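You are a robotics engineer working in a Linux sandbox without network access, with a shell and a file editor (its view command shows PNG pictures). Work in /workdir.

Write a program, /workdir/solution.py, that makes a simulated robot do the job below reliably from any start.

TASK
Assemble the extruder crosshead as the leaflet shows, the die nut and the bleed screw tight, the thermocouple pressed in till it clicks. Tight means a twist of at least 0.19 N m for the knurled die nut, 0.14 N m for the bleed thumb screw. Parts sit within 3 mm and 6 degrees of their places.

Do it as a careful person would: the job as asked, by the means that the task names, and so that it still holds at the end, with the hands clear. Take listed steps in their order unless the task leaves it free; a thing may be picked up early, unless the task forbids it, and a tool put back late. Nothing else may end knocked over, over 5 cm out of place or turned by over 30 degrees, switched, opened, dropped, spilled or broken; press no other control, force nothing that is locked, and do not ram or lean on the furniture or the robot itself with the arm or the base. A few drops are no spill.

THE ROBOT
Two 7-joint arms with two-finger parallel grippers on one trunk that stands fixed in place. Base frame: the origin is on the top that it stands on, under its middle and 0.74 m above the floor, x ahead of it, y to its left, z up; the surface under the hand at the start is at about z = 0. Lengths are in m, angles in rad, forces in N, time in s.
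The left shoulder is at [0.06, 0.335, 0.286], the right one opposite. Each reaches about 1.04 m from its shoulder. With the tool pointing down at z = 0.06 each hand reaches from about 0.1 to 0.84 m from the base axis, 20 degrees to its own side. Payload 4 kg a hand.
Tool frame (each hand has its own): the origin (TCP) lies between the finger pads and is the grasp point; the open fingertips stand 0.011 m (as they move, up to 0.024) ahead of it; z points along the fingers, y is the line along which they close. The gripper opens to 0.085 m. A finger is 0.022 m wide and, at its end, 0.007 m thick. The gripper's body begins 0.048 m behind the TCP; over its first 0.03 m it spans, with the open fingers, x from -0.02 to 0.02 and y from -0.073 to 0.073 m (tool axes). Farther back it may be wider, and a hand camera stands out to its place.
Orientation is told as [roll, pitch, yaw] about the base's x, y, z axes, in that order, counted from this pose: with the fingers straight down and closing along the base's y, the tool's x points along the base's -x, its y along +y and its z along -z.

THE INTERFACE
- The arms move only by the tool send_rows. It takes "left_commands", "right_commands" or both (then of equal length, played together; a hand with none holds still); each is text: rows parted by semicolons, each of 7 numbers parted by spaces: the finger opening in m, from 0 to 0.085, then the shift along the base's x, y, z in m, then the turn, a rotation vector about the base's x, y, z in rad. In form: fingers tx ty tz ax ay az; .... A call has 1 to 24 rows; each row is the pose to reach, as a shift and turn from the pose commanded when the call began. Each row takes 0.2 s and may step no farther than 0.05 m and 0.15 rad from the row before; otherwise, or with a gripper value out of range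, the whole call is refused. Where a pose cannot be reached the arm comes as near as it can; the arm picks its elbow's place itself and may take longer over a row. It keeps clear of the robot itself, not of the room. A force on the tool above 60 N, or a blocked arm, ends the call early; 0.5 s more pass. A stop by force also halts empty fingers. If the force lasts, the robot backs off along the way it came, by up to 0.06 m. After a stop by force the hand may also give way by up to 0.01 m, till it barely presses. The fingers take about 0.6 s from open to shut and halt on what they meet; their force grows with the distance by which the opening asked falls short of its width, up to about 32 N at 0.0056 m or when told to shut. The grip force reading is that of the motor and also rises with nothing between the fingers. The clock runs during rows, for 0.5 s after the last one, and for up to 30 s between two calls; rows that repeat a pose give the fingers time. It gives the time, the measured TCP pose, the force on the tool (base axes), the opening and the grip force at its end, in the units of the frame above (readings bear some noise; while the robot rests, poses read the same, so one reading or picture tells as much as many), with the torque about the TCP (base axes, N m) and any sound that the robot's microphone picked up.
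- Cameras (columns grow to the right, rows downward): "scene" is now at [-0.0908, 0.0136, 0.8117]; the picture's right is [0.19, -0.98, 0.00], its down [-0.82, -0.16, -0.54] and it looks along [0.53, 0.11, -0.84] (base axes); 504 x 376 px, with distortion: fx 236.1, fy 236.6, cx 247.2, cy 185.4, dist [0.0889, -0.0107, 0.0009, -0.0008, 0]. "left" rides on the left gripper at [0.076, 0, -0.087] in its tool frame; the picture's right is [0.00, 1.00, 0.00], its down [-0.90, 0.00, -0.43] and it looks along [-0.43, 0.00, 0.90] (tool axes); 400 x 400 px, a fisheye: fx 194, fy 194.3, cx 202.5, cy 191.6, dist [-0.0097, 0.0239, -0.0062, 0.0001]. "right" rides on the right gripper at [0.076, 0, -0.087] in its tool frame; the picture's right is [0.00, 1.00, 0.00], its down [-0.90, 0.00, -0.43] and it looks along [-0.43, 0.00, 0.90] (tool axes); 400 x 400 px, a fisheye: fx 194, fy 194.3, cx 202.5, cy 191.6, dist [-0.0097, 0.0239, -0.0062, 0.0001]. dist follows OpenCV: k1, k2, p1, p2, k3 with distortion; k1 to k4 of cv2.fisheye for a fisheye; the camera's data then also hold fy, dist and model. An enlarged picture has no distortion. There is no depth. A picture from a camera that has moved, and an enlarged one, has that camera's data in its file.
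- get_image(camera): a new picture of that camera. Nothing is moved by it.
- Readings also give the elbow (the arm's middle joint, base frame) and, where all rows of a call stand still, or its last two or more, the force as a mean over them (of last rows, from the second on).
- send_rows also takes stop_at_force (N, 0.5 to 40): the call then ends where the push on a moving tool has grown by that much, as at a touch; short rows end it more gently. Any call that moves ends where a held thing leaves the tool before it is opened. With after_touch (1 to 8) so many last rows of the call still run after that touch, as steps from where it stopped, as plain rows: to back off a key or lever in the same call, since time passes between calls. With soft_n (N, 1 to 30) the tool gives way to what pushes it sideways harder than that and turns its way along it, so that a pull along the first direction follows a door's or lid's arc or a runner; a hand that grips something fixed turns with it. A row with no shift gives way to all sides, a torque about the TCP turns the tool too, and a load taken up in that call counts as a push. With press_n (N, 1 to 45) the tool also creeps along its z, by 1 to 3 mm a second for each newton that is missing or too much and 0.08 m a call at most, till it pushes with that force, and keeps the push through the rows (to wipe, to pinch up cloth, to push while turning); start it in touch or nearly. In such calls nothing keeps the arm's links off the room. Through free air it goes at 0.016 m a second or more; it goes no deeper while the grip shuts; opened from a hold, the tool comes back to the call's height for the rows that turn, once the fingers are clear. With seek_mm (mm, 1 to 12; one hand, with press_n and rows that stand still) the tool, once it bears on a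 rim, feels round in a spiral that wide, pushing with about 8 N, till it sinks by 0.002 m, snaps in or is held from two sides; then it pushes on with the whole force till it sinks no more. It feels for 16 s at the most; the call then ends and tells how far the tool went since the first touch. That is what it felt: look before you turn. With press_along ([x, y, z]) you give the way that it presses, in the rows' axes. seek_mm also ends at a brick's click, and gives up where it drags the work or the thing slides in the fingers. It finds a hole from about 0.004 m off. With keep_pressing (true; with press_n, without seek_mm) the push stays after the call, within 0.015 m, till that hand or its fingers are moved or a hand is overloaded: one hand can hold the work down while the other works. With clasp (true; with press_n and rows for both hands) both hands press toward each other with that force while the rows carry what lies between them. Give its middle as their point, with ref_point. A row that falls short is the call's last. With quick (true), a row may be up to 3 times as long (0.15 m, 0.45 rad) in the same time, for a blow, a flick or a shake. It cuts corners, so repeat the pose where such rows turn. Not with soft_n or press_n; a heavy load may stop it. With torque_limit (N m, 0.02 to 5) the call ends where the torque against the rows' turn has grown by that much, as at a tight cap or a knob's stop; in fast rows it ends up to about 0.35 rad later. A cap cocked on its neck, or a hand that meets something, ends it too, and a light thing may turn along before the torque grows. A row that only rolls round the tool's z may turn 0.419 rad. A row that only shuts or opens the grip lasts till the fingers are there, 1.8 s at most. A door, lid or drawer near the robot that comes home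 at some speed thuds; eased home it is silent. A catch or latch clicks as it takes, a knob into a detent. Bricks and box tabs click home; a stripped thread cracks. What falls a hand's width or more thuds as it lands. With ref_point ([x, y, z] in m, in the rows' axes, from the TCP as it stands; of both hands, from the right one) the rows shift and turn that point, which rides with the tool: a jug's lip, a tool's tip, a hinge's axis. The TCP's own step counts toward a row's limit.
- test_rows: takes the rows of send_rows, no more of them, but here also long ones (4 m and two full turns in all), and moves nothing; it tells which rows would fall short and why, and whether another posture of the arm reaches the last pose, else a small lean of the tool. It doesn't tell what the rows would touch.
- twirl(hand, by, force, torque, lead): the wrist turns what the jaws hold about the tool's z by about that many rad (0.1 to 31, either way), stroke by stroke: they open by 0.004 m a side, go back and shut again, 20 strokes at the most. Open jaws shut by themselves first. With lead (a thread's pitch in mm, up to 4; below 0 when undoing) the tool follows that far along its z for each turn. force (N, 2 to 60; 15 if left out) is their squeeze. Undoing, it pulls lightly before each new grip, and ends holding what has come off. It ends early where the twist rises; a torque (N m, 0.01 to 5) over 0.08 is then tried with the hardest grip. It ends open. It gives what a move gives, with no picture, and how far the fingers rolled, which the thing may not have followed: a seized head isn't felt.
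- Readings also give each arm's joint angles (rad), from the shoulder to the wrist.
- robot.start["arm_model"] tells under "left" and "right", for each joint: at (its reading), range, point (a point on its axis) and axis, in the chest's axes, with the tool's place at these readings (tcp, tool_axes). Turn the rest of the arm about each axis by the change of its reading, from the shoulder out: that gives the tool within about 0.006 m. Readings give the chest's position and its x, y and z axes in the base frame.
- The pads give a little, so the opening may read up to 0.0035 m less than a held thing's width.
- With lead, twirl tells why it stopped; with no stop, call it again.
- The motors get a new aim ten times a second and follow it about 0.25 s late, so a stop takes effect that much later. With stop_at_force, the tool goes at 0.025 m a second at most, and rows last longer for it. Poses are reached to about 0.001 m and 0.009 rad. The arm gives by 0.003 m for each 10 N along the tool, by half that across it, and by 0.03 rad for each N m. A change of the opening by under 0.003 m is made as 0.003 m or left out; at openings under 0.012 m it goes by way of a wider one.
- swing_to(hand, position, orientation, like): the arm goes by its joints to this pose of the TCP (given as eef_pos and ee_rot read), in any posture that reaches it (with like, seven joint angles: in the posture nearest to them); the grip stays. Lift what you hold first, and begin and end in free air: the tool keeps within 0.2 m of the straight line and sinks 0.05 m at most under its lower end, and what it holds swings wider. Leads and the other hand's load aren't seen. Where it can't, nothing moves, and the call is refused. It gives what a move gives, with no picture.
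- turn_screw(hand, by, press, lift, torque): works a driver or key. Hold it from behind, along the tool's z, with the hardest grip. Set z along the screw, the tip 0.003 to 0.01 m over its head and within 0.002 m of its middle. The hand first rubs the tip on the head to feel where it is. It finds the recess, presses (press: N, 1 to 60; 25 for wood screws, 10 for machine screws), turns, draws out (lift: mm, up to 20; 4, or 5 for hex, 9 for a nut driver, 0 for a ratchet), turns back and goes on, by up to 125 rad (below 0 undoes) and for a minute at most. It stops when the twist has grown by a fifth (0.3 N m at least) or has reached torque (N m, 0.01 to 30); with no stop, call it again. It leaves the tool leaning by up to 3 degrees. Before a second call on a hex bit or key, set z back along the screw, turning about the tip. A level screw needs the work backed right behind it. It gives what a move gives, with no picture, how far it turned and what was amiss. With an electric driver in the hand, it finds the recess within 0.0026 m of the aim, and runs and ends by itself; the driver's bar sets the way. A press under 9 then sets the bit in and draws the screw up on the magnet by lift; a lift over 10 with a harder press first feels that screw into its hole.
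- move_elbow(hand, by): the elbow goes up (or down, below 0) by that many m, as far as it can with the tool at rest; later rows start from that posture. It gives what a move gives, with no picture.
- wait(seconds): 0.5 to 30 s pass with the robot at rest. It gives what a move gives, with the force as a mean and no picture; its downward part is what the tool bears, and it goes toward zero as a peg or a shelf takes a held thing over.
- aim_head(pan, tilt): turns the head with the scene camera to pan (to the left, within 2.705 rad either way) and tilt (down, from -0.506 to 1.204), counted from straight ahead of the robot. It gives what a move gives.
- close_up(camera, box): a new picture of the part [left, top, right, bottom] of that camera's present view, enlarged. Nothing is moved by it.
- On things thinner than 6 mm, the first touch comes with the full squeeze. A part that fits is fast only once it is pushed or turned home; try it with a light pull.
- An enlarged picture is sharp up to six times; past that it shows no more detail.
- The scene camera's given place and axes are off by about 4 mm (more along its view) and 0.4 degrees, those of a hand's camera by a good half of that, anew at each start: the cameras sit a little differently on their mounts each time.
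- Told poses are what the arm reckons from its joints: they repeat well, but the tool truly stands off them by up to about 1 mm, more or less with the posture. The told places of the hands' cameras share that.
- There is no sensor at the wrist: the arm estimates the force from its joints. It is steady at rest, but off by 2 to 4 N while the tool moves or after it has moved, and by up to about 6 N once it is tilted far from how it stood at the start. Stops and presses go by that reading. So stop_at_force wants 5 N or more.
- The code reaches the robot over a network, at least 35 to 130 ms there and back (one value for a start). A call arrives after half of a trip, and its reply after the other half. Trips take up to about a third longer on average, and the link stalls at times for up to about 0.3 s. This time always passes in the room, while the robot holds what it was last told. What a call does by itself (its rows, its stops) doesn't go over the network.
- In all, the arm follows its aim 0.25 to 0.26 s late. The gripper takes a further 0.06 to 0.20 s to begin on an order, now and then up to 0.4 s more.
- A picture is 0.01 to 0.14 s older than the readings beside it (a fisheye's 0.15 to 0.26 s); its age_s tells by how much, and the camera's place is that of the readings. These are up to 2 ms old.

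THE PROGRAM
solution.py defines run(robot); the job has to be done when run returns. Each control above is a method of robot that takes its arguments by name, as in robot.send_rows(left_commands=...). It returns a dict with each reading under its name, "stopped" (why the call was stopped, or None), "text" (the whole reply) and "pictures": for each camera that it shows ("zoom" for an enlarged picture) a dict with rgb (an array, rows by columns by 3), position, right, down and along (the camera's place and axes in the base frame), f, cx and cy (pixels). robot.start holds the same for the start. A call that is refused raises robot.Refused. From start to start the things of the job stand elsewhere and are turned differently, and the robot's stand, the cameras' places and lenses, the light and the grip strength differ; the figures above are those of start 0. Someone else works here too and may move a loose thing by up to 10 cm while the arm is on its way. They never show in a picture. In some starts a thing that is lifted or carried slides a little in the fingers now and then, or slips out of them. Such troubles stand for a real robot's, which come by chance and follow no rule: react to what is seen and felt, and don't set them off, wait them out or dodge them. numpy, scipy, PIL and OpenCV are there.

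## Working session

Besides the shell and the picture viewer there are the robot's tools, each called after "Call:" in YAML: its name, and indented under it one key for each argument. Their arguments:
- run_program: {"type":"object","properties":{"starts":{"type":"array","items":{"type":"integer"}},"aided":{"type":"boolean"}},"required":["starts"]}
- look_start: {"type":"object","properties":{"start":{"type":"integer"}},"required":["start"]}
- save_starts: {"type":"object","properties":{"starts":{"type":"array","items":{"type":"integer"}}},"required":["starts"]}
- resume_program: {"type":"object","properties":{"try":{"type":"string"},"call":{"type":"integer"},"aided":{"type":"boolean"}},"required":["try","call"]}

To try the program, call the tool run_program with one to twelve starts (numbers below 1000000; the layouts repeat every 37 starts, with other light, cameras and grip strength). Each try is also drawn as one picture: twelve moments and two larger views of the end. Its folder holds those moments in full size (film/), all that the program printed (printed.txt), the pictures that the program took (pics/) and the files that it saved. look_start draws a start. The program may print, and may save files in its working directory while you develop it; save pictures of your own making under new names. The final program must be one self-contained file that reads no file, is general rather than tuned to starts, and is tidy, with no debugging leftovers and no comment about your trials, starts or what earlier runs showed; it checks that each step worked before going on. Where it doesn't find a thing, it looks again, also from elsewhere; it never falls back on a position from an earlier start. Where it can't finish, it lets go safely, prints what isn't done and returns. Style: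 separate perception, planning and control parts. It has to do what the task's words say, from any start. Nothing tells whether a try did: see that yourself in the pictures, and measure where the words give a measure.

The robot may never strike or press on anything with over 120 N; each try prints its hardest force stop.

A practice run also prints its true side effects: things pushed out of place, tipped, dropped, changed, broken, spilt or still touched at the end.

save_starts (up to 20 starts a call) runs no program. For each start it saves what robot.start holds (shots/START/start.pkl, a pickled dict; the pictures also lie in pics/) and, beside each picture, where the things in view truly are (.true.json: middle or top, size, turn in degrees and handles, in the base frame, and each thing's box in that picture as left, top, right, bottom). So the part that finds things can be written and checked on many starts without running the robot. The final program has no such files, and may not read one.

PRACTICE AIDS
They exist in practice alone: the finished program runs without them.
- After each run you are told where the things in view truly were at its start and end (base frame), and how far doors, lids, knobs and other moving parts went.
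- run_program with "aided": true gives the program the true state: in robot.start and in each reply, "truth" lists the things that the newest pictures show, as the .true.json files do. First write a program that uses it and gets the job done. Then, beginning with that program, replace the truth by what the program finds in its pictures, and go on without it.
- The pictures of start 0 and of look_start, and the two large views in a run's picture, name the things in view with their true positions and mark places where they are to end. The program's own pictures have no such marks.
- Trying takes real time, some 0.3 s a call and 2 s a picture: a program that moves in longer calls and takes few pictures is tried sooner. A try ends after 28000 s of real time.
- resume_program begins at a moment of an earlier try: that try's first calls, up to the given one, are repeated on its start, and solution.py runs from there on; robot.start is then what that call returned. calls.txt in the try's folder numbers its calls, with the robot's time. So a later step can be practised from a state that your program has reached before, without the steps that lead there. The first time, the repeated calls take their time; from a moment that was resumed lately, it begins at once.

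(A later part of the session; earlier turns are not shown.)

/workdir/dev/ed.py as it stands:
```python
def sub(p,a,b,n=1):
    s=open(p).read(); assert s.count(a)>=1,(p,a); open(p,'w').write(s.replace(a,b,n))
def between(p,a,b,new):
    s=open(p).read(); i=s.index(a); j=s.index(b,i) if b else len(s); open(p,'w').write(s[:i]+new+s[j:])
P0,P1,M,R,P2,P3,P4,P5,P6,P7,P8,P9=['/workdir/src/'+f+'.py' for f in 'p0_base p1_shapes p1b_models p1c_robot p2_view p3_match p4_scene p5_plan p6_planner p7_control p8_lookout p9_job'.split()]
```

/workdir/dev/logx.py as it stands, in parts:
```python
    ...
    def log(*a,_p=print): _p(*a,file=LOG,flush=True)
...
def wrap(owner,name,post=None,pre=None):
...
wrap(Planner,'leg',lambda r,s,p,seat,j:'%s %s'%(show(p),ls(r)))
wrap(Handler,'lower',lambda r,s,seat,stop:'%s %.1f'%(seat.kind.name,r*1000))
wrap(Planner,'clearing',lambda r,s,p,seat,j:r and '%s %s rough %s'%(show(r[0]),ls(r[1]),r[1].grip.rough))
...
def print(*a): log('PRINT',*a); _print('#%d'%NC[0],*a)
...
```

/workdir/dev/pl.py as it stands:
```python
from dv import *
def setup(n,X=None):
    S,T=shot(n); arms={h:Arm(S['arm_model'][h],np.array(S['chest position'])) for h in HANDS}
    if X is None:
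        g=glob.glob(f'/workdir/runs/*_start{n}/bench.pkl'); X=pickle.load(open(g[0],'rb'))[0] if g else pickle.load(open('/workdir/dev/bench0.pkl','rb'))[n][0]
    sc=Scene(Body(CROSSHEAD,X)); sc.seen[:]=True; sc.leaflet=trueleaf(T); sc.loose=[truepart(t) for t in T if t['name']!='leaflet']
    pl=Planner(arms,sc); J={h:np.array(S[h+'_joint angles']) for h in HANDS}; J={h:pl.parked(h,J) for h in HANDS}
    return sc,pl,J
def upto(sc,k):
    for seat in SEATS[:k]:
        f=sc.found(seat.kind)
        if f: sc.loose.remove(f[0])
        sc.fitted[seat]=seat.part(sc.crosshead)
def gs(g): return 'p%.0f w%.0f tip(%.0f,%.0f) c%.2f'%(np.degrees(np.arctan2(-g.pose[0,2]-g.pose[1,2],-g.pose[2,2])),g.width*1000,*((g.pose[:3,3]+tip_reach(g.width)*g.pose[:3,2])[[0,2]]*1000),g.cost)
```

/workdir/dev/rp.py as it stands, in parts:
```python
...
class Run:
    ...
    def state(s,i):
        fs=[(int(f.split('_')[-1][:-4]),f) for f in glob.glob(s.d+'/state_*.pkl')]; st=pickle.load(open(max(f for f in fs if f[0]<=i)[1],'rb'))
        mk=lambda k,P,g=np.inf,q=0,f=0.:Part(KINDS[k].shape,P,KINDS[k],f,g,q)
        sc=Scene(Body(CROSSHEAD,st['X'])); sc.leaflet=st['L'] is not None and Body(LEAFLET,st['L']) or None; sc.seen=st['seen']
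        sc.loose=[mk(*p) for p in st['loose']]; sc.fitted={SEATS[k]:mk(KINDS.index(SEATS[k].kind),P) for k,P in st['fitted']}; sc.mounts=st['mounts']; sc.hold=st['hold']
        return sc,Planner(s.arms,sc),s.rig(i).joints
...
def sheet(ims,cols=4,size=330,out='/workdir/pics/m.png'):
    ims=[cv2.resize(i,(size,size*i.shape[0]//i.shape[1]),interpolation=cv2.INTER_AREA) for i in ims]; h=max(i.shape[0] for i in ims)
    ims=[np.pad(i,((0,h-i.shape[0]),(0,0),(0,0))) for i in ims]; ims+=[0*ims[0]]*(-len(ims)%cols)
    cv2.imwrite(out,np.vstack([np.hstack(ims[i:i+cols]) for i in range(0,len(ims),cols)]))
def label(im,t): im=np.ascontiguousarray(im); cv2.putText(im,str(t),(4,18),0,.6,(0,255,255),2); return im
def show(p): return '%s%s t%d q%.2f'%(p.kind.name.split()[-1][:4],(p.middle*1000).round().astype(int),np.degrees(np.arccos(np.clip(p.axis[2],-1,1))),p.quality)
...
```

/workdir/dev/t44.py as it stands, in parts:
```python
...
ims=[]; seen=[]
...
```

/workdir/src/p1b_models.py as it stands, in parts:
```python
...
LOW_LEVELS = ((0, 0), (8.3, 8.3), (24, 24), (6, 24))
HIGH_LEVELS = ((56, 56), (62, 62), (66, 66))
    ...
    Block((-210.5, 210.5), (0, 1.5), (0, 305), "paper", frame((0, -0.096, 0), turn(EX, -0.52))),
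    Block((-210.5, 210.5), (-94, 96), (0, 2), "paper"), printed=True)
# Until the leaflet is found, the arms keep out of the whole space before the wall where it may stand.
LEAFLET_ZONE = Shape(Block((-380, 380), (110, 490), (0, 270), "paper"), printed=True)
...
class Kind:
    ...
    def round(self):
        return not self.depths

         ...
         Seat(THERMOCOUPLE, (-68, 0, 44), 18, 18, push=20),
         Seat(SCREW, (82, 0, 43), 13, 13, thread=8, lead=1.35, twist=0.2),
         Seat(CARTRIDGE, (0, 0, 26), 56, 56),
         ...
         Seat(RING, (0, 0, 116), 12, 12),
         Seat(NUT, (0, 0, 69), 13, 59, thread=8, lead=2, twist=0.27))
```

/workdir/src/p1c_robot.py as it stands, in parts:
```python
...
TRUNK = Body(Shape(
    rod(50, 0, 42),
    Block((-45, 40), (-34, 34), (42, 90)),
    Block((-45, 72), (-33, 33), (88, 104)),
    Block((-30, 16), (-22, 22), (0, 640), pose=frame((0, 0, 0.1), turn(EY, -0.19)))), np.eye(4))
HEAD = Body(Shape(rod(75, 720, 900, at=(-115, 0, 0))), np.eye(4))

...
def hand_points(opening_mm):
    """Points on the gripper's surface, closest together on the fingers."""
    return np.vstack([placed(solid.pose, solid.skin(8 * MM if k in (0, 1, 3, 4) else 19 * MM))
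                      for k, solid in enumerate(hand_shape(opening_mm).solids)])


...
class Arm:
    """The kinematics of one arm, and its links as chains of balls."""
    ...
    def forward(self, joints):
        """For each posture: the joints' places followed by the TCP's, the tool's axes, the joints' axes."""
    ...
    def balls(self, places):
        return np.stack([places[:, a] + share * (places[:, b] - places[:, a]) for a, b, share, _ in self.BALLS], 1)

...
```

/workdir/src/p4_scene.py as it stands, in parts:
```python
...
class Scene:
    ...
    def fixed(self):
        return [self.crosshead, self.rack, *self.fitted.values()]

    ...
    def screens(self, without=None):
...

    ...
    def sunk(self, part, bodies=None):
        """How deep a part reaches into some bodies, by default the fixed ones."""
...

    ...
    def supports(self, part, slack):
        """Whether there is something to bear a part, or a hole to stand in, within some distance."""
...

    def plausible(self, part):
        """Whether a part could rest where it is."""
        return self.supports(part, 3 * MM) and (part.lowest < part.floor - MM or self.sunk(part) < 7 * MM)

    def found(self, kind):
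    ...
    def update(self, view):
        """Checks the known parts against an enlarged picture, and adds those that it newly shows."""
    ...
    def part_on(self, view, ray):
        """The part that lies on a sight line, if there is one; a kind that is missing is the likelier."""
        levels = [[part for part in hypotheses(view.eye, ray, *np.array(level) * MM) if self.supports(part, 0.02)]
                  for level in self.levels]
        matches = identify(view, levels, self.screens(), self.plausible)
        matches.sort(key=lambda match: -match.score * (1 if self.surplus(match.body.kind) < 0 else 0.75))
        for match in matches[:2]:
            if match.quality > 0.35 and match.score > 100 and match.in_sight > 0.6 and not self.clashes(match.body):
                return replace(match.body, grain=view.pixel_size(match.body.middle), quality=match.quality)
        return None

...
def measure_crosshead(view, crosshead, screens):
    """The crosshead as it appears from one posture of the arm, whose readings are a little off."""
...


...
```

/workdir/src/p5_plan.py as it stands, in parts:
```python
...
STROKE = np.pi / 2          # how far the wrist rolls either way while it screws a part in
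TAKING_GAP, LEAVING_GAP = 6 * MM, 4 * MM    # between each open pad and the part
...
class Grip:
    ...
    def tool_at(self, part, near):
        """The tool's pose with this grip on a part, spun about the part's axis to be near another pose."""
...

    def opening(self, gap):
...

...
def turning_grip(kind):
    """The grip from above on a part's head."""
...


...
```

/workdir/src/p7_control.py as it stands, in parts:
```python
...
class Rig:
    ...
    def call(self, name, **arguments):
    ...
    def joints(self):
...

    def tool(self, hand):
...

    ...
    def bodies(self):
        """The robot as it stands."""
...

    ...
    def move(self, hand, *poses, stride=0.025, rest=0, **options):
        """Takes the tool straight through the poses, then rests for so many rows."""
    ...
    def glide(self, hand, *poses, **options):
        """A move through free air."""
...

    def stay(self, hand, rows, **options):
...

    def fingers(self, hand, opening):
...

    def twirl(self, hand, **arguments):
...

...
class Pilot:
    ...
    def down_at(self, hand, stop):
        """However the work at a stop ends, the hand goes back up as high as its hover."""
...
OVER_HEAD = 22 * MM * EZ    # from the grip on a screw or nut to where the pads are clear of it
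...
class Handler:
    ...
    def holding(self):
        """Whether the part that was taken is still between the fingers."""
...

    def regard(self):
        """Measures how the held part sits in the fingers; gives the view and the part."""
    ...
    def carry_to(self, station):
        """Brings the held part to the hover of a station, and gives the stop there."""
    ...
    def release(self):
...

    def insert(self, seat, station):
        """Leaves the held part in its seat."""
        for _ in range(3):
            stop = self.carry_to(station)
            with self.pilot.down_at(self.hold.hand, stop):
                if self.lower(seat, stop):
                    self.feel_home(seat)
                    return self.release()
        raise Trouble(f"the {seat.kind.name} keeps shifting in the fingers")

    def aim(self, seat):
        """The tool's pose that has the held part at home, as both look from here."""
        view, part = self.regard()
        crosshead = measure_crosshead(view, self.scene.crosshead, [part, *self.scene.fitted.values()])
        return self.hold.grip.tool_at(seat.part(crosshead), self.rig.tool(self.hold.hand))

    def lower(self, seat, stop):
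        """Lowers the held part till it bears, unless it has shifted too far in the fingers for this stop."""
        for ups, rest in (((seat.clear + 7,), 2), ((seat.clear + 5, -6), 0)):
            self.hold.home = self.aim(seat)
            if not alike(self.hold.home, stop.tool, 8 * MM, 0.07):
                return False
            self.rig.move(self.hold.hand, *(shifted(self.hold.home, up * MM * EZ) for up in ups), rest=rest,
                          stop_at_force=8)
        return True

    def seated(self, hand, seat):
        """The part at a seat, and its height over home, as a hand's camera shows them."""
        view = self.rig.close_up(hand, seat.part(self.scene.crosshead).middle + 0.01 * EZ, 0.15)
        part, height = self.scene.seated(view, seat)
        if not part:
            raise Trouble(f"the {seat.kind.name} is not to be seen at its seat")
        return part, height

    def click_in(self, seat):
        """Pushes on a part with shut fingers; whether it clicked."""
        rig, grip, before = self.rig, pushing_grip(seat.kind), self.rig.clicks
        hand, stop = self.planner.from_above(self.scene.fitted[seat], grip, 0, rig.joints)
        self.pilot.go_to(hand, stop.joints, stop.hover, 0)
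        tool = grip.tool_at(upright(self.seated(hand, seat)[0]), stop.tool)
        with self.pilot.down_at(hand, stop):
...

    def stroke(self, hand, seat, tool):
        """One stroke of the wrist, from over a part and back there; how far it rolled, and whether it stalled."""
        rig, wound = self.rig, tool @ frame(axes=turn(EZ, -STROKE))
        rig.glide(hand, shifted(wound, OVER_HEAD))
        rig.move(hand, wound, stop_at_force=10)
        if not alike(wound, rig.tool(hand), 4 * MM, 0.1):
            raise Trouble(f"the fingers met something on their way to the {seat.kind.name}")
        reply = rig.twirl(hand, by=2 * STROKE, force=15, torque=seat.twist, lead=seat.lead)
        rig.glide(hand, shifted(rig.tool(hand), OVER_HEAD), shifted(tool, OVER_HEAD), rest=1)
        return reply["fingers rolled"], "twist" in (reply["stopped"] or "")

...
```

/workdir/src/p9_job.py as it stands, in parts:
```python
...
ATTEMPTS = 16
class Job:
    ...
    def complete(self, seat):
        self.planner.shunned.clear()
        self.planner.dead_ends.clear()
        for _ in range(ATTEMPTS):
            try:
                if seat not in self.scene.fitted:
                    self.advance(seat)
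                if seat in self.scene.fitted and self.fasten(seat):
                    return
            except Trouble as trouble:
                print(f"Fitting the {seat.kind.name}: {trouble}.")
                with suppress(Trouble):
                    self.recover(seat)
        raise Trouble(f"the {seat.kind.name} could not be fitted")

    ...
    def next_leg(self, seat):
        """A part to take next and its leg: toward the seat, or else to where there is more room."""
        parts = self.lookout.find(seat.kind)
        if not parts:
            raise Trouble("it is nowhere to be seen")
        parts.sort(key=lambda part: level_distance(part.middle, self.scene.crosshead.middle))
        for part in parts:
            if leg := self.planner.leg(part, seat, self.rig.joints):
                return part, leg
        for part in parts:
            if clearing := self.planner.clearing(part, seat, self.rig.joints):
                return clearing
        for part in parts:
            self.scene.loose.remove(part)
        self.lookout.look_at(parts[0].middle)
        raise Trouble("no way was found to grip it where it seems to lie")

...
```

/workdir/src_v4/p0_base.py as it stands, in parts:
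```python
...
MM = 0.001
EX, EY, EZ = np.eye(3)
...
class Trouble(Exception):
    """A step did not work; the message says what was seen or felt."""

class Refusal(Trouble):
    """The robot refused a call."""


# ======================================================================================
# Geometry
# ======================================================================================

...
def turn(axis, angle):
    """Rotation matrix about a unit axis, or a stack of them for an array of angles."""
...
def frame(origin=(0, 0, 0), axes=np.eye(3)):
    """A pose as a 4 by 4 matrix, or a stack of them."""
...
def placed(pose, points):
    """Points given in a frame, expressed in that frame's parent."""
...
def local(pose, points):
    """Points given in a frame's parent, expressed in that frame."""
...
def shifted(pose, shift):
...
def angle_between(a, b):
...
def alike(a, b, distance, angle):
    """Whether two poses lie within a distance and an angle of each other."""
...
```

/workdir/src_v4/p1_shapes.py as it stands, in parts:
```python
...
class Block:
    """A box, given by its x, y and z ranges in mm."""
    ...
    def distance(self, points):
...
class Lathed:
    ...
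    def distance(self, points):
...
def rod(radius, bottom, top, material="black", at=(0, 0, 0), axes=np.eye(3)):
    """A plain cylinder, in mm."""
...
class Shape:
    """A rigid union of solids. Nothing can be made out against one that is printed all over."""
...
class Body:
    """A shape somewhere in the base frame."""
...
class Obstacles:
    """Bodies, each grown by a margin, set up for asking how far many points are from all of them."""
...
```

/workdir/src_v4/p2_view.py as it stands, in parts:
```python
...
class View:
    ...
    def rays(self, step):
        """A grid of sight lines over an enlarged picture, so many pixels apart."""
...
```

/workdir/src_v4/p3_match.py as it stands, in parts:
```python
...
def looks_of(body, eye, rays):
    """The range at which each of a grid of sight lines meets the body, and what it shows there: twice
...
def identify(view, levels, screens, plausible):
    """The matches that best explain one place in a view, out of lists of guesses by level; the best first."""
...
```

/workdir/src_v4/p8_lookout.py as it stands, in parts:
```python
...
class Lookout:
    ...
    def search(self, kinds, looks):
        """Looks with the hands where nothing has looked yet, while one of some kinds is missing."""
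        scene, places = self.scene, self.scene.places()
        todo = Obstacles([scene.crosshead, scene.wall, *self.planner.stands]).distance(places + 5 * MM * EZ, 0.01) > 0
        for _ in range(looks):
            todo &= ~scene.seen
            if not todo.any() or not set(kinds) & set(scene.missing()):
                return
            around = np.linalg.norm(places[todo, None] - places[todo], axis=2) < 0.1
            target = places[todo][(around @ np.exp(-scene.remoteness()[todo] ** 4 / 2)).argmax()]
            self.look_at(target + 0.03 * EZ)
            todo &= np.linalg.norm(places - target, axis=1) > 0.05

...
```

```bash
cd /workdir/dev; export OMP_NUM_THREADS=1 OPENBLAS_NUM_THREADS=1; cat > e50.py <<'EOF'
from ed import *
between(P7,'    def insert(self, seat, station):','    def seated(self, hand, seat):','''    def insert(self, seat, station):
        """Leaves the held part in its seat."""
        for _ in range(3):
            stop = self.carry_to(station)
            with self.pilot.down_at(self.hold.hand, stop):
                home = self.lower(seat, stop)
                if home is not None:
                    self.feel_home(seat, home)
                    return self.release()
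        raise Trouble(f"the {seat.kind.name} keeps shifting in the fingers")

    def aim(self, seat):
        """The tool's pose that has the held part at home, as both look from here."""
        view, part = self.regard()
        crosshead = measure_crosshead(view, self.scene.crosshead, [part, *self.scene.fitted.values()])
        return self.hold.grip.tool_at(seat.part(crosshead), self.rig.tool(self.hold.hand))

    def lower(self, seat, stop):
        """Lowers the held part till it bears. Gives the tool's pose that has it at home, or None
        if it has shifted too far in the fingers for this stop."""
        for ups, rest in (((seat.clear + 7,), 2), ((seat.clear + 5, -6), 0)):
            home = self.aim(seat)
            if not alike(home, stop.tool, 8 * MM, 0.07):
                return None
            self.rig.move(self.hold.hand, *(shifted(home, up * MM * EZ) for up in ups), rest=rest, stop_at_force=8)
        return home

    def feel_home(self, seat, home):
        """Checks that the lowered part has gone in; one that bears on a rim feels round for its hole."""
        rig, hand, clicks = self.rig, self.hold.hand, self.rig.clicks
        if self.holding() and (rig.tool(hand) - home)[2, 3] > (seat.thread + 2.5) * MM:
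            rig.stay(hand, 3, press_n=10, seek_mm=4, press_along=[0, 0, -1])
            home = self.aim(seat)
        if not self.holding():
            raise Trouble("the part has slipped out of the fingers")
        x, y, height = (rig.tool(hand) - home)[:3, 3] / MM
        if rig.clicks == clicks and (height > (seat.thread + seat.mouth) / 2 + 1 or np.hypot(x, y) > 3):
            raise Trouble(f"the {seat.kind.name} does not go in")

''')
between(P7,'    def stroke(self, hand, seat, tool):',None,'''    def stroke(self, hand, seat, tool, way=1):
        """One stroke of the wrist, from over a part and back there; how far it rolled, and whether it stalled."""
        rig, wound = self.rig, tool @ frame(axes=turn(EZ, -way * STROKE))
        rig.glide(hand, shifted(wound, OVER_HEAD))
        rig.move(hand, wound, stop_at_force=10)
        if not alike(wound, rig.tool(hand), 4 * MM, 0.1):
            raise Trouble(f"the fingers met something on their way to the {seat.kind.name}")
        twist = seat.twist * (1 if way > 0 else 1.5)
        reply = rig.twirl(hand, by=way * 2 * STROKE, force=15, torque=twist, lead=way * seat.lead)
        if way < 0:
            rig.fingers(hand, turning_grip(seat.kind).opening(TAKING_GAP) * MM)
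        rig.glide(hand, shifted(rig.tool(hand), OVER_HEAD), shifted(tool, OVER_HEAD), rest=1)
        return reply["fingers rolled"], "twist" in (reply["stopped"] or "")

    def unscrew(self, hand, seat, tool, height):
        """Backs a part off its thread, and counts it as loose again."""
        left = max(seat.thread - height / MM, 0)
        for risen in np.arange(0, left + seat.lead, seat.lead / 2):
            self.stroke(hand, seat, shifted(tool, min(risen, left) * MM * EZ), -1)
        self.scene.loose.append(self.seated(hand, seat)[0])
        del self.scene.fitted[seat]
''')
sub(M,'lead=1.35, twist=0.2)','lead=1.35, twist=0.22)')
sub(M,'twist=0.27','twist=0.3')
sub(P0,'''class Refusal(Trouble):
    """The robot refused a call."""
''','''class Refusal(Trouble):
    """The robot refused a call."""


class Lost(Trouble):
    """A part was sought all over the bench in vain."""
''')
sub(P9,'''        for _ in range(ATTEMPTS):
            try:''','''        patience = ATTEMPTS
        while patience > 0:
            patience -= 1
            try:''')
sub(P9,'''                print(f"Fitting the {seat.kind.name}: {trouble}.")
''','''                print(f"Fitting the {seat.kind.name}: {trouble}.")
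                patience -= 4 * isinstance(trouble, Lost)
''')
sub(P9,'raise Trouble("it is nowhere to be seen")','raise Lost("it is nowhere to be seen")')
sub('logx.py',"wrap(Handler,'lower',lambda r,s,seat,stop:'%s %.1f'%(seat.kind.name,r*1000))","wrap(Handler,'lower',lambda r,s,seat,stop:'%s %s'%(seat.kind.name,None if r is None else ((s.rig.tool(s.hold.hand)-r)[:3,3]*1000).round(1)))")
EOF
python3 e50.py; cat > t46.py <<'EOF'
from rp import *
r=Run('013_start12')
for i in (473,474,475,476,477):
    g=r.rig(i); t=g.tool('left'); pts=placed(t,hand_points(85)); d=Obstacles([HEAD]).distance(pts,.3)
    pl,ro,_=r.arms['left'].forward(g.joints['left']); b=r.arms['left'].balls(pl)[0]; db=Obstacles([HEAD]).distance(b,.5)-Arm.RADII; dt=Obstacles([TRUNK]).distance(b,.5)-Arm.RADII
    print(i,r.calls[i][0],r.calls[i][2]['stopped'],t[:3,3],'gap',d.min(),pts[d.argmin()],'balls',db.min(),b[db.argmin()],dt.min(),g.readings['head pan, tilt'],g.readings['left_wrist_force'])
print([ (np.round(r.calls[i][2]['head pan, tilt'],2),np.round(r.calls[i][2]['pictures']['scene']['position'],3)) for i in range(1,len(r.calls)) if r.calls[i][2].get('pictures',{}).get('scene')][:8])
EOF
python3 t46.py; ls ../runs/013_start12/film | head -20
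```

```text
473 swing_to None [-0.4037  0.1522  0.9801] gap 0.16936914228845992 [-0.2382  0.1989  0.9584] balls 0.20250639657031586 [-0.2675  0.2808  0.8917] 0.2858787099340184 [-0.426, 1.201] [2.4, -0.5, -0.5]
474 send_rows None [-0.1463 -0.0513  0.9505] gap -0.03563268663100805 [-0.14    0.0298  0.8644] balls 0.028916582626695768 [-0.1238  0.1457  0.8896] 0.15958944619272525 [-0.426, 1.201] [1.3, -3.5, -1.0]
475 swing_to stopped (left hand): the arm was blocked (arm near the robot's body); the commanded pose is now the measured one [-0.1166 -0.0556  0.9724] gap -0.021925076834107493 [-0.136   0.0395  0.8781] balls 0.019339557355683816 [-0.1     0.1355  0.8932] 0.15559330627013673 [-0.426, 1.201] [2.6, -4.1, -0.7]
476 swing_to stopped (left hand): the force on the tool passed its limit at 67 N (the readings are from after the stop) (hand on the robot's body); the commanded pose is now the measured one [-0.1108 -0.0461  0.9632] gap -0.02637515924234335 [-0.0895  0.0247  0.8736] balls 0.033128021908502885 [-0.1223  0.1499  0.9002] 0.1703918930587162 [-0.426, 1.201] [-15.1, 11.2, -5.2]
477 swing_to None [ 0.3346 -0.072   0.618 ] gap 0.23966342380471622 [0.1954 0.0487 0.7045] balls 0.1828842466682047 [0.1678 0.1453 0.7624] 0.23951868010206145 [-0.426, 1.201] [-0.2, -2.8, 0.2]
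00_0s.png
01_124s.png
02_321s.png
03_706s.png
04_1021s.png
05_1490s.png
06_2036s.png
07_2589s.png
08_2975s.png
09_3595s.png
10_4214s.png
11_4810s.pngTraceback (most recent call last):
  File "/workdir/dev/t46.py", line 7, in <module>
    print([ (np.round(r.calls[i][2]['head pan, tilt'],2),np.round(r.calls[i][2]['pictures']['scene']['position'],3)) for i in range(1,len(r.calls)) if r.calls[i][2].get('pictures',{}).get('scene')][:8])
                      ~~~~~~~~~~~~~^^^^^^^^^^^^^^^^^^
KeyError: 'head pan, tilt'
```

```bash
cd /workdir/dev; export OMP_NUM_THREADS=1 OPENBLAS_NUM_THREADS=1; cat > e51.py <<'EOF'
from ed import *
sub(R,'rod(75, 720, 900, at=(-115, 0, 0))','rod(90, 700, 930, at=(-115, 0, 0))')
sub(R,'''    Block((-45, 72), (-33, 33), (88, 104)),
''','''    Block((-79, 72), (-33, 33), (88, 104)),
    rod(35, 70, 120, at=(-79, 0, 0)),
''')
EOF
python3 e51.py; cat t43.py t44.py; cat > t47.py <<'EOF'
from rp import *
R={n:Run(n) for n in('013_start3','013_start12')}; ims=[]
for name,i in (('013_start3',246),('013_start3',288),('013_start3',1538),('013_start12',52),('013_start12',187)):
    v=R[name].view(i); rays=v.rays(1); L=looks_of(TRUNK,v.eye,rays)[1]>=0
    im=(255*(v.rgb[...,::-1]/255.)**.6).astype(np.uint8); c,_=cv2.findContours(np.uint8(L),cv2.RETR_LIST,cv2.CHAIN_APPROX_NONE); cv2.drawContours(im,c,-1,(0,0,255),1,offset=(2,2)); ims.append(label(im,i))
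sheet(ims,3,400)
EOF
python3 t47.py
```

```text
from rp import *
import re
ims=[]
for name,lines in (('013_start3',(345,353,417,445,454,465)),('013_start12',(294,300,498,523,620,848))):
    r=Run(name); L=open(r.d+'/log.txt').read().split('\n')
    for l in lines:
        i=int(re.search(r'#(\d+)',L[l-2]).group(1)); v=r.view(i); sc,_,_=r.state(i)
        im=overlay(v,[TRUNK,sc.leaflet]+[a.column for a in r.arms.values()],[],1) if 0 else (255*(v.rgb[...,::-1]/255.)**.7).astype(np.uint8).copy()
        for b,c in [(TRUNK,(0,0,255)),(sc.leaflet,(255,0,0))]+[(a.column,(0,255,255)) for a in r.arms.values()]:
            p,_=b.shape.edges(local(b.pose,v.eye),.004)
            for q in v.project(placed(b.pose,p)):
                if 0<=q[0]<im.shape[1] and 0<=q[1]<im.shape[0]: cv2.circle(im,(int(q[0]),int(q[1])),1,c,-1)
        ims.append(label(im,i))
sheet(ims,4,380)
from rp import *
ims=[]; seen=[]
for name in ('013_start3','013_start12'):
    r=Run(name)
    for i,(n,k,_) in enumerate(r.calls):
        if n=='close_up' and k['camera']!='scene':
            P=r.calls[i][2]['pictures']['zoom']; e=np.array(P['position'])
            d=np.array([-.07,0,.15])-e
            if angle_between(d,P['along'])<.75 and np.linalg.norm(d)<.5 and all(np.linalg.norm(e-s)>.07 for s in seen):
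                seen.append(e); v=r.view(i); print(name,i,e.round(2))
                im=(255*(v.rgb[...,::-1]/255.)**.6).astype(np.uint8).copy()
                p,_=TRUNK.shape.edges(v.eye,.008)
                for q in v.project(p):
                    if 0<=q[0]<im.shape[1] and 0<=q[1]<im.shape[0]: cv2.circle(im,(int(q[0]),int(q[1])),1,(0,0,255),-1)
                ims.append(label(im,'%s %d'%(name[9:],i)))
print(v.size); sheet(ims[:12],4,400)
```

View /workdir/pics/m.png

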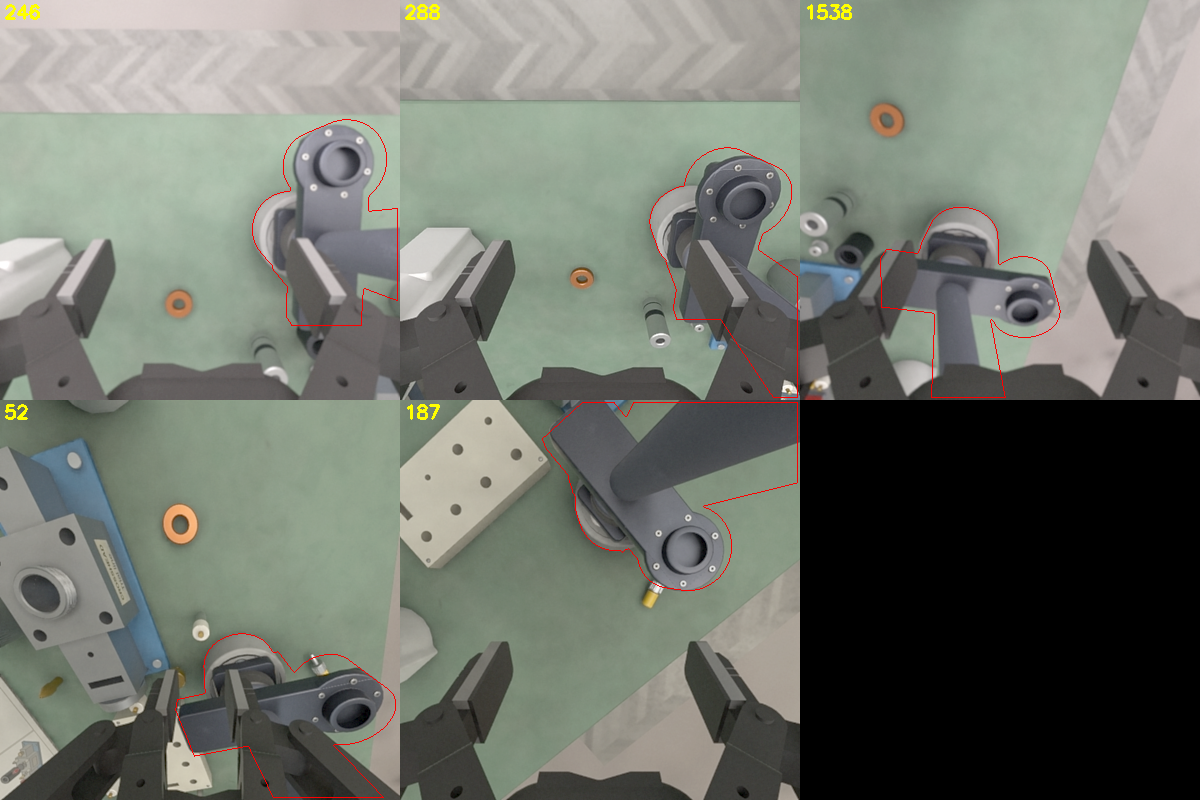

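```bash
cd /workdir/dev; export OMP_NUM_THREADS=1 OPENBLAS_NUM_THREADS=1; cat > e52.py <<'EOF'
from ed import *
sub(R,'''    Block((-79, 72), (-33, 33), (88, 104)),
    rod(35, 70, 120, at=(-79, 0, 0)),
''','''    Block((-79, 72), (-31, 31), (88, 104)),
    rod(33, 74, 106, at=(-79, 0, 0)),
    rod(21, 106, 122, at=(-79, 0, 0)),
''')
sub(M,'''    Block((-210.5, 210.5), (-94, 96), (0, 2), "paper"), printed=True)''','''    Block((-210.5, 210.5), (-94, 96), (0, 2), "paper"), printed=True)
BEHIND_LEAFLET = Shape(Block((-200, 200), (-75, 300), (-10, 100)))''')
EOF
python3 e52.py; cat > t48.py <<'EOF'
from rp import *
ims=[]; seen=[]
for name in ('013_start3','013_start12'):
    r=Run(name); sc=r.state(200)[0]; Lp=sc.leaflet.pose
    for i,(n,k,_) in enumerate(r.calls):
        if n=='close_up' and k['camera']!='scene':
            P=r.calls[i][2]['pictures']['zoom']; e=np.array(P['position']); le=local(Lp,e)
            d=placed(Lp,[0,0.03,.05])-e
            if angle_between(d,P['along'])<.7 and le[1]>-.096+le[2]*.57 and all(np.linalg.norm(e-s)>.05 for s in seen):
                seen.append(e); v=r.view(i); print(name,i,le.round(2))
                im=(255*(v.rgb[...,::-1]/255.)**.6).astype(np.uint8).copy()
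                L=looks_of(sc.leaflet,v.eye,v.rays(1))[1]>=0;c,_=cv2.findContours(np.uint8(L),cv2.RETR_LIST,cv2.CHAIN_APPROX_NONE); cv2.drawContours(im,c,-1,(0,0,255),1,offset=(2,2))
                ims.append(label(im,'%s %d'%(name[9:],i)))
sheet(ims[:6],3,400)
EOF
python3 t48.py
```

```text
013_start3 243 [0.39 0.05 0.2 ]
013_start3 296 [-0.38  0.03  0.2 ]
013_start3 325 [0.36 0.1  0.2 ]
013_start3 833 [0.35 0.16 0.2 ]
013_start3 836 [0.36 0.17 0.29]
013_start3 1077 [0.37 0.07 0.26]
013_start3 1545 [0.29 0.16 0.26]
013_start12 345 [0.37 0.08 0.2 ]
013_start12 368 [-0.37  0.12  0.2 ]
013_start12 373 [0.35 0.14 0.2 ]
013_start12 488 [0.36 0.09 0.26]
013_start12 654 [-0.37  0.12  0.29]
013_start12 1492 [-0.37  0.06  0.2 ]
013_start12 1503 [0.37 0.13 0.29]
```

View /workdir/pics/m.png

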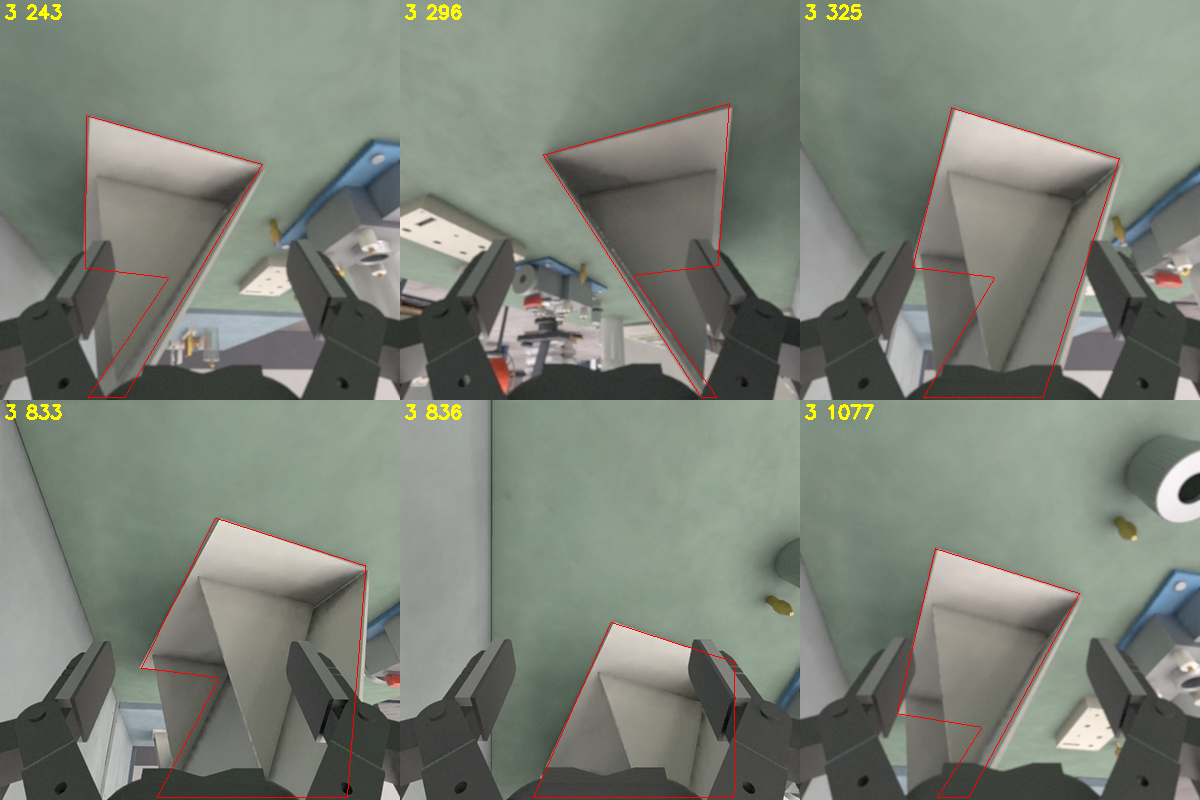

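```bash
cd /workdir/dev; export OMP_NUM_THREADS=1 OPENBLAS_NUM_THREADS=1; cat > e53.py <<'EOF'
from ed import *
sub(M,'''    Block((-210.5, 210.5), (-94, 96), (0, 2), "paper"), printed=True)
BEHIND_LEAFLET = Shape(Block((-200, 200), (-75, 300), (-10, 100)))''','''    Block((-210.5, 210.5), (-94, 96), (0, 2), "paper"),
    *(Block((x - 1, x + 1), (0.573 * top - 94, 74), (0, top), "paper") for x in (-126, 126) for top in (110, 230)),
    printed=True)
BEHIND_LEAFLET = Shape(Block((-200, 200), (-75, 300), (-20, 100)))''')
sub(P4,'''    def plausible(self, part):
        """Whether a part could rest where it is."""
        return self.supports(part, 3 * MM) and (part.lowest < part.floor - MM or self.sunk(part) < 7 * MM)
''','''    def barred(self):
        """Bodies that fill the spaces where no loose part gets to."""
        return [self.wall, *([Body(BEHIND_LEAFLET, self.leaflet.pose)] if self.leaflet else [])]

    def plausible(self, part, robot):
        """Whether a part could rest where it is, given the robot's bodies."""
        solid = [] if part.lowest < part.floor - MM else self.fixed()
        return self.supports(part, 3 * MM) and self.sunk(part, [*solid, *robot, *self.barred()]) < 7 * MM
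''')
sub(P4,'matches = identify(view, levels, self.screens(), self.plausible)','matches = identify(view, levels, self.screens(), lambda part: self.plausible(part, view.robot))')
sub(P8,'''        todo = Obstacles([scene.crosshead, scene.wall, *self.planner.stands]).distance(places + 5 * MM * EZ, 0.01) > 0
''','''        taken = Obstacles([scene.crosshead, *scene.barred(), *self.planner.stands])
        todo = taken.distance(places + 5 * MM * EZ, 0.01) > 0
''')
EOF
python3 e53.py; python3 t48.py >/dev/null; cat > t49.py <<'EOF'
from rp import *
import re
# replay updates of run 013 searches: which parts get added now
for name in ('013_start3','013_start12'):
    r=Run(name); L=open(r.d+'/log.txt').read().split('\n')
    for j,l in enumerate(L):
        if 'update' in l and "+ ['" in l:
            i=int(re.search(r'#(\d+)',L[j-1]).group(1))
            if i<150: continue
            sc,_,_=r.state(i); v=r.view(i); a=list(sc.loose)
            if name=='013_start3' and i==217: sc.levels=LOW_LEVELS+HIGH_LEVELS
            sc.update(v)
            print(name[9:],i,r.calls[i][1]['camera'][0],'was',l[l.index("+ ["):][:90],'now',[show(p) for p in sc.loose if p not in a],flush=True)
EOF
timeout 500 python3 t49.py
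```

```text
3 217 s was + ['die[195  45   9] t0 q1.90', 'die[253 269  10] t103 q0.76'] now ['die[195  45   9] t0 q1.90', 'ther[211 261  70] t92 q0.65']
3 221 s was + ['cup[-78  22  19] t90 q1.21'] now []
3 265 l was + ['cup[-73 -22  19] t90 q1.60', 'cup[140  33  17] t0 q2.03', 'die[121 299  10] t103 q0.80 now ['cup[140  33  17] t0 q2.03', 'die[121 299  10] t103 q0.80']
3 279 l was + ['scre[ 82 578  16] t0 q2.30'] now ['scre[ 82 578  16] t0 q2.30']
3 288 r was + ['cup[-69  33  19] t90 q1.38', 'cup[-64  72  19] t90 q1.32'] now []
3 296 l was + ['nut[435  73  32] t180 q2.26', 'nut[382  83  32] t180 q2.21', 'nut[ 376 -295   32] t180 now []
3 305 l was + ['nut[511 687  32] t180 q2.20', 'nut[476 577  32] t180 q1.41', 'nut[547 562  27] t90 q1. now []
3 310 l was + ['cup[172 117  27] t90 q1.77'] now ['cup[172 117  27] t90 q1.77']
3 346 s was + ['nut[ 93 164  31] t0 q2.40', 'cup[141  34  17] t0 q2.26', 'die[195  46   9] t0 q1.87',  now ['nut[ 93 164  31] t0 q2.40', 'cup[141  34  17] t0 q2.26', 'die[195  46   9] t0 q1.87', 'die[253 270  10] t103 q0.70']
3 375 l was + ['nut[584 304  27] t90 q1.73', 'heat[576 246   8] t87 q1.54'] now []
3 391 l was + ['nut[ 95 164  32] t180 q2.35'] now ['nut[ 95 164  32] t180 q2.35']
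3 394 l was + ['cart[598 328  15] t90 q1.78', 'die[279 254  10] t103 q0.65', 'nut[606 256  32] t0 q0.3 now ['die[279 254  10] t103 q0.65']
3 415 l was + ['cup[-97  59  19] t90 q1.34', 'cart[-153   30   15] t90 q1.39'] now []
3 423 l was + ['nut[517 697  32] t180 q2.14', 'nut[480 566  32] t180 q1.43', 'cart[534 572  34] t180 q now ['cart[357 783  15] t90 q1.24', 'heat[355 589   8] t87 q1.89', 'heat[356 419   8] t87 q1.96', 'heat[357 293   8] t87 q1.95']
3 433 l was + ['cup[237 272  27] t90 q1.11'] now ['cup[237 272  27] t90 q1.11']
3 437 l was + ['heat[130 218  33] t0 q0.52', 'die[115 205  10] t103 q0.36'] now ['heat[130 218  33] t0 q0.52', 'die[115 205  10] t103 q0.36']
3 443 r was + ['slid[567 517  26] t180 q1.94', 'nut[492 571  27] t90 q0.39'] now []
3 454 s was + ['nut[ 93 165  31] t0 q2.40', 'cup[141  34  17] t0 q2.27', 'cart[157 -33  34] t0 q2.14', now ['nut[ 93 165  31] t0 q2.40', 'cup[141  34  17] t0 q2.27', 'cart[157 -33  34] t0 q2.14', 'die[195  45   9] t0 q1.90', 'die[253 269  10] t103 q0.78']
3 460 s was + ['cup[-77  22  19] t90 q1.30'] now []
3 489 r was + ['nut[516 688  32] t180 q2.21', 'nut[480 584  32] t180 q1.87', 'nut[549 561  27] t90 q1. now ['cup[235 289  19] t90 q0.39']
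3 497 r was + ['ther[192 253  64] t92 q0.43'] now []
3 509 s was + ['nut[ 93 165  31] t0 q2.42', 'cup[141  34  17] t0 q2.25'] now ['nut[ 93 165  31] t0 q2.42', 'cup[141  34  17] t0 q2.25']
3 515 s was + ['cup[-78  21  19] t90 q1.30'] now []
3 532 r was + ['nut[513 662  32] t180 q2.12', 'nut[475 577  32] t0 q1.26', 'cart[539 572  34] t180 q1. now ['cart[362 691  15] t90 q1.13', 'heat[355 535   8] t87 q1.94', 'heat[356 429   8] t87 q1.90', 'heat[357 280   8] t87 q1.60', 'heat[356 356   8] t87 q1.64']
3 540 r was + ['cart[571 542  34] t180 q1.61', 'nut[ 96 819  27] t90 q0.74', 'heat[139 723   8] t87 q2 now ['nut[ 96 819  27] t90 q0.74', 'heat[139 723   8] t87 q2.07', 'cup[240 276  19] t90 q0.44']
3 548 r was + ['ther[185 256  64] t92 q0.42'] now []
3 583 s was + ['cup[142  34  17] t0 q2.26', 'cart[157 -33  34] t0 q2.14', 'die[253 269  10] t103 q0.68 now ['cup[142  34  17] t0 q2.26', 'cart[157 -33  34] t0 q2.14', 'die[253 269  10] t103 q0.68', 'tip[349  33  20] t0 q2.33']
3 585 s was + ['nut[340 -21  32] t0 q2.43'] now ['nut[340 -21  31] t0 q2.43']
3 587 s was + ['cup[-77  22  19] t90 q1.19'] now []
3 610 r was + ['cart[567 547  34] t180 q1.92'] now []
3 618 r was + ['nut[488 619  32] t180 q2.26', 'cart[533 581  34] t0 q1.93', 'nut[459 583  27] t90 q1.4 now ['cup[245 255  27] t90 q0.74']
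3 626 r was + ['ther[185 257  64] t92 q0.42'] now []
3 643 s was + ['cup[142  34  17] t0 q2.26', 'cart[157 -33  34] t0 q2.12', 'die[253 269  10] t103 q0.73 now ['cup[142  34  17] t0 q2.26', 'cart[157 -33  34] t0 q2.12', 'die[253 269  10] t103 q0.73']
3 645 s was + ['nut[339 -21  32] t0 q2.42'] now ['nut[339 -21  32] t0 q2.42']
3 661 l was + ['ring[ 75 576  18] t90 q1.10'] now ['ring[ 75 576  18] t90 q1.10']
3 670 r was + ['cart[572 574  15] t90 q2.11', 'scre[ 64 599  13] t90 q1.64'] now ['scre[ 64 599  13] t90 q1.64']
3 678 r was + ['nut[495 670  32] t180 q2.21', 'nut[528 582  32] t180 q1.34', 'nut[473 574  32] t180 q1 now ['cup[241 256  27] t90 q0.76']
3 686 r was + ['ther[185 256  64] t92 q0.41'] now []
3 711 s was + ['cup[142  34  17] t0 q2.26', 'cart[157 -33  34] t0 q2.14', 'die[253 269  10] t103 q0.69 now ['cup[142  34  17] t0 q2.26', 'cart[157 -33  34] t0 q2.14', 'die[253 269  10] t103 q0.69']
3 713 s was + ['nut[340 -21  32] t0 q2.43'] now ['nut[340 -21  31] t0 q2.43']
3 715 s was + ['cup[-78  22  19] t90 q1.21', 'ring[ 100 -146    4] t0 q0.81'] now ['ring[ 100 -146    4] t0 q0.81']
3 729 l was + ['ring[ 75 574  18] t90 q1.33'] now ['ring[ 75 574  18] t90 q1.33']
3 769 r was + ['ring[  99 -143    5] t0 q2.23'] now ['ring[  99 -143    5] t0 q2.23']
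3 782 r was + ['cup[-73  40  19] t90 q1.19'] now []
3 795 l was + ['nut[558  53  32] t180 q2.36', 'nut[575 272  32] t180 q1.88', 'cart[515  72  34] t0 q1. now ['cart[555 -55  34] t0 q2.03', 'die[550  64   9] t0 q1.89']
3 805 l was + ['cup[171 118  27] t90 q1.08'] now ['cup[171 118  27] t90 q1.08']
3 812 l was + ['cup[242 275  27] t90 q1.00'] now ['cup[242 275  27] t90 q1.00']
3 828 l was + ['scre[ 81 577  16] t0 q2.37'] now ['scre[ 81 577  16] t0 q2.37']
3 833 r was + ['nut[496 687  32] t180 q2.18', 'nut[541 571  32] t180 q1.33', 'nut[472 573  32] t180 q1 now []
3 842 s was + ['cup[142  34  17] t0 q2.27', 'cart[157 -33  34] t0 q2.13', 'die[253 269  10] t103 q0.71 now ['cup[142  34  17] t0 q2.27', 'cart[157 -33  34] t0 q2.13', 'die[253 269  10] t103 q0.71']
3 844 s was + ['nut[339 -20  31] t0 q2.43'] now ['nut[339 -20  31] t0 q2.43']
3 846 s was + ['cup[-78  22  19] t90 q1.21'] now []
3 869 r was + ['cart[566 551  34] t180 q1.84'] now []
3 877 r was + ['nut[495 620  32] t180 q2.28', 'cart[457 572  34] t180 q2.14', 'nut[523 575  32] t180 q now []
3 885 r was + ['ther[185 256  64] t92 q0.40'] now []
3 909 s was + ['cup[142  34  17] t0 q2.25', 'cart[157 -33  34] t0 q2.15', 'die[253 269  10] t103 q0.69 now ['cup[142  34  17] t0 q2.25', 'cart[157 -33  34] t0 q2.15', 'die[253 269  10] t103 q0.69']
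3 911 s was + ['nut[339 -21  32] t0 q2.42'] now ['nut[339 -21  32] t0 q2.42']
3 913 s was + ['cup[-78  22  19] t90 q1.21'] now []
3 935 l was + ['nut[508 685  32] t180 q1.76', 'nut[539 555  27] t90 q1.49', 'cart[476 569  34] t180 q1 now []
3 938 l was + ['nut[-149   59   27] t90 q0.69', 'cup[-104   27   19] t90 q1.20'] now []
3 941 l was + ['nut[600 367  27] t90 q1.63', 'cart[568 259  15] t90 q2.00'] now ['heat[650 509   8] t87 q1.45']
3 950 l was + ['cup[143  33  17] t0 q2.23', 'cart[158 -33  34] t0 q1.91'] now ['cup[143  33  17] t0 q2.23', 'cart[158 -33  34] t0 q1.91']
3 957 l was + ['cup[-72 -20  19] t90 q1.57', 'heat[139 169  33] t0 q0.57', 'heat[139 201  33] t0 q0.52 now ['heat[139 169  33] t0 q0.57', 'heat[139 201  33] t0 q0.52']
3 962 l was + ['cart[597 330  15] t90 q2.01', 'die[578 269  10] t103 q2.06', 'heat[332   5   8] t87 q1 now ['heat[332   5   8] t87 q1.72']
3 980 r was + ['cup[-74  52  19] t90 q1.19'] now []
3 1003 l was + ['nut[568 563  27] t90 q1.57', 'nut[511 684  32] t180 q1.84', 'nut[472 572  32] t180 q1. now []
3 1031 s was + ['cup[141  34  17] t0 q2.25', 'cart[157 -33  34] t0 q2.11', 'die[194  46   9] t0 q1.85'] now ['cup[141  34  17] t0 q2.25', 'cart[157 -33  34] t0 q2.11', 'die[194  46   9] t0 q1.85']
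3 1033 s was + ['nut[339 -21  32] t0 q2.42'] now ['nut[339 -21  32] t0 q2.42']
3 1035 s was + ['cup[-78  22  19] t90 q1.21'] now []
3 1056 l was + ['nut[-148   62   27] t90 q0.66', 'cup[-105   28   19] t90 q1.22'] now []
3 1059 l was + ['nut[590 321  27] t90 q1.75', 'heat[579 252   8] t87 q2.08'] now []
3 1077 l was + ['nut[342 -19  32] t0 q2.01', 'cart[562 549  15] t90 q1.78', 'heat[362 452   8] t87 q2.0 now ['nut[342 -19  32] t0 q2.01', 'heat[362 452   8] t87 q2.04', 'heat[361 307   8] t87 q2.12', 'heat[360 382   8] t87 q1.72']
3 1098 l was + ['cup[143  34  17] t0 q2.14'] now ['cup[143  34  17] t0 q2.14']
3 1114 r was + ['cup[-84 -33  19] t90 q1.39'] now []
3 1124 l was + ['nut[493 582  32] t180 q2.12', 'nut[518 791  27] t90 q1.73'] now []
```

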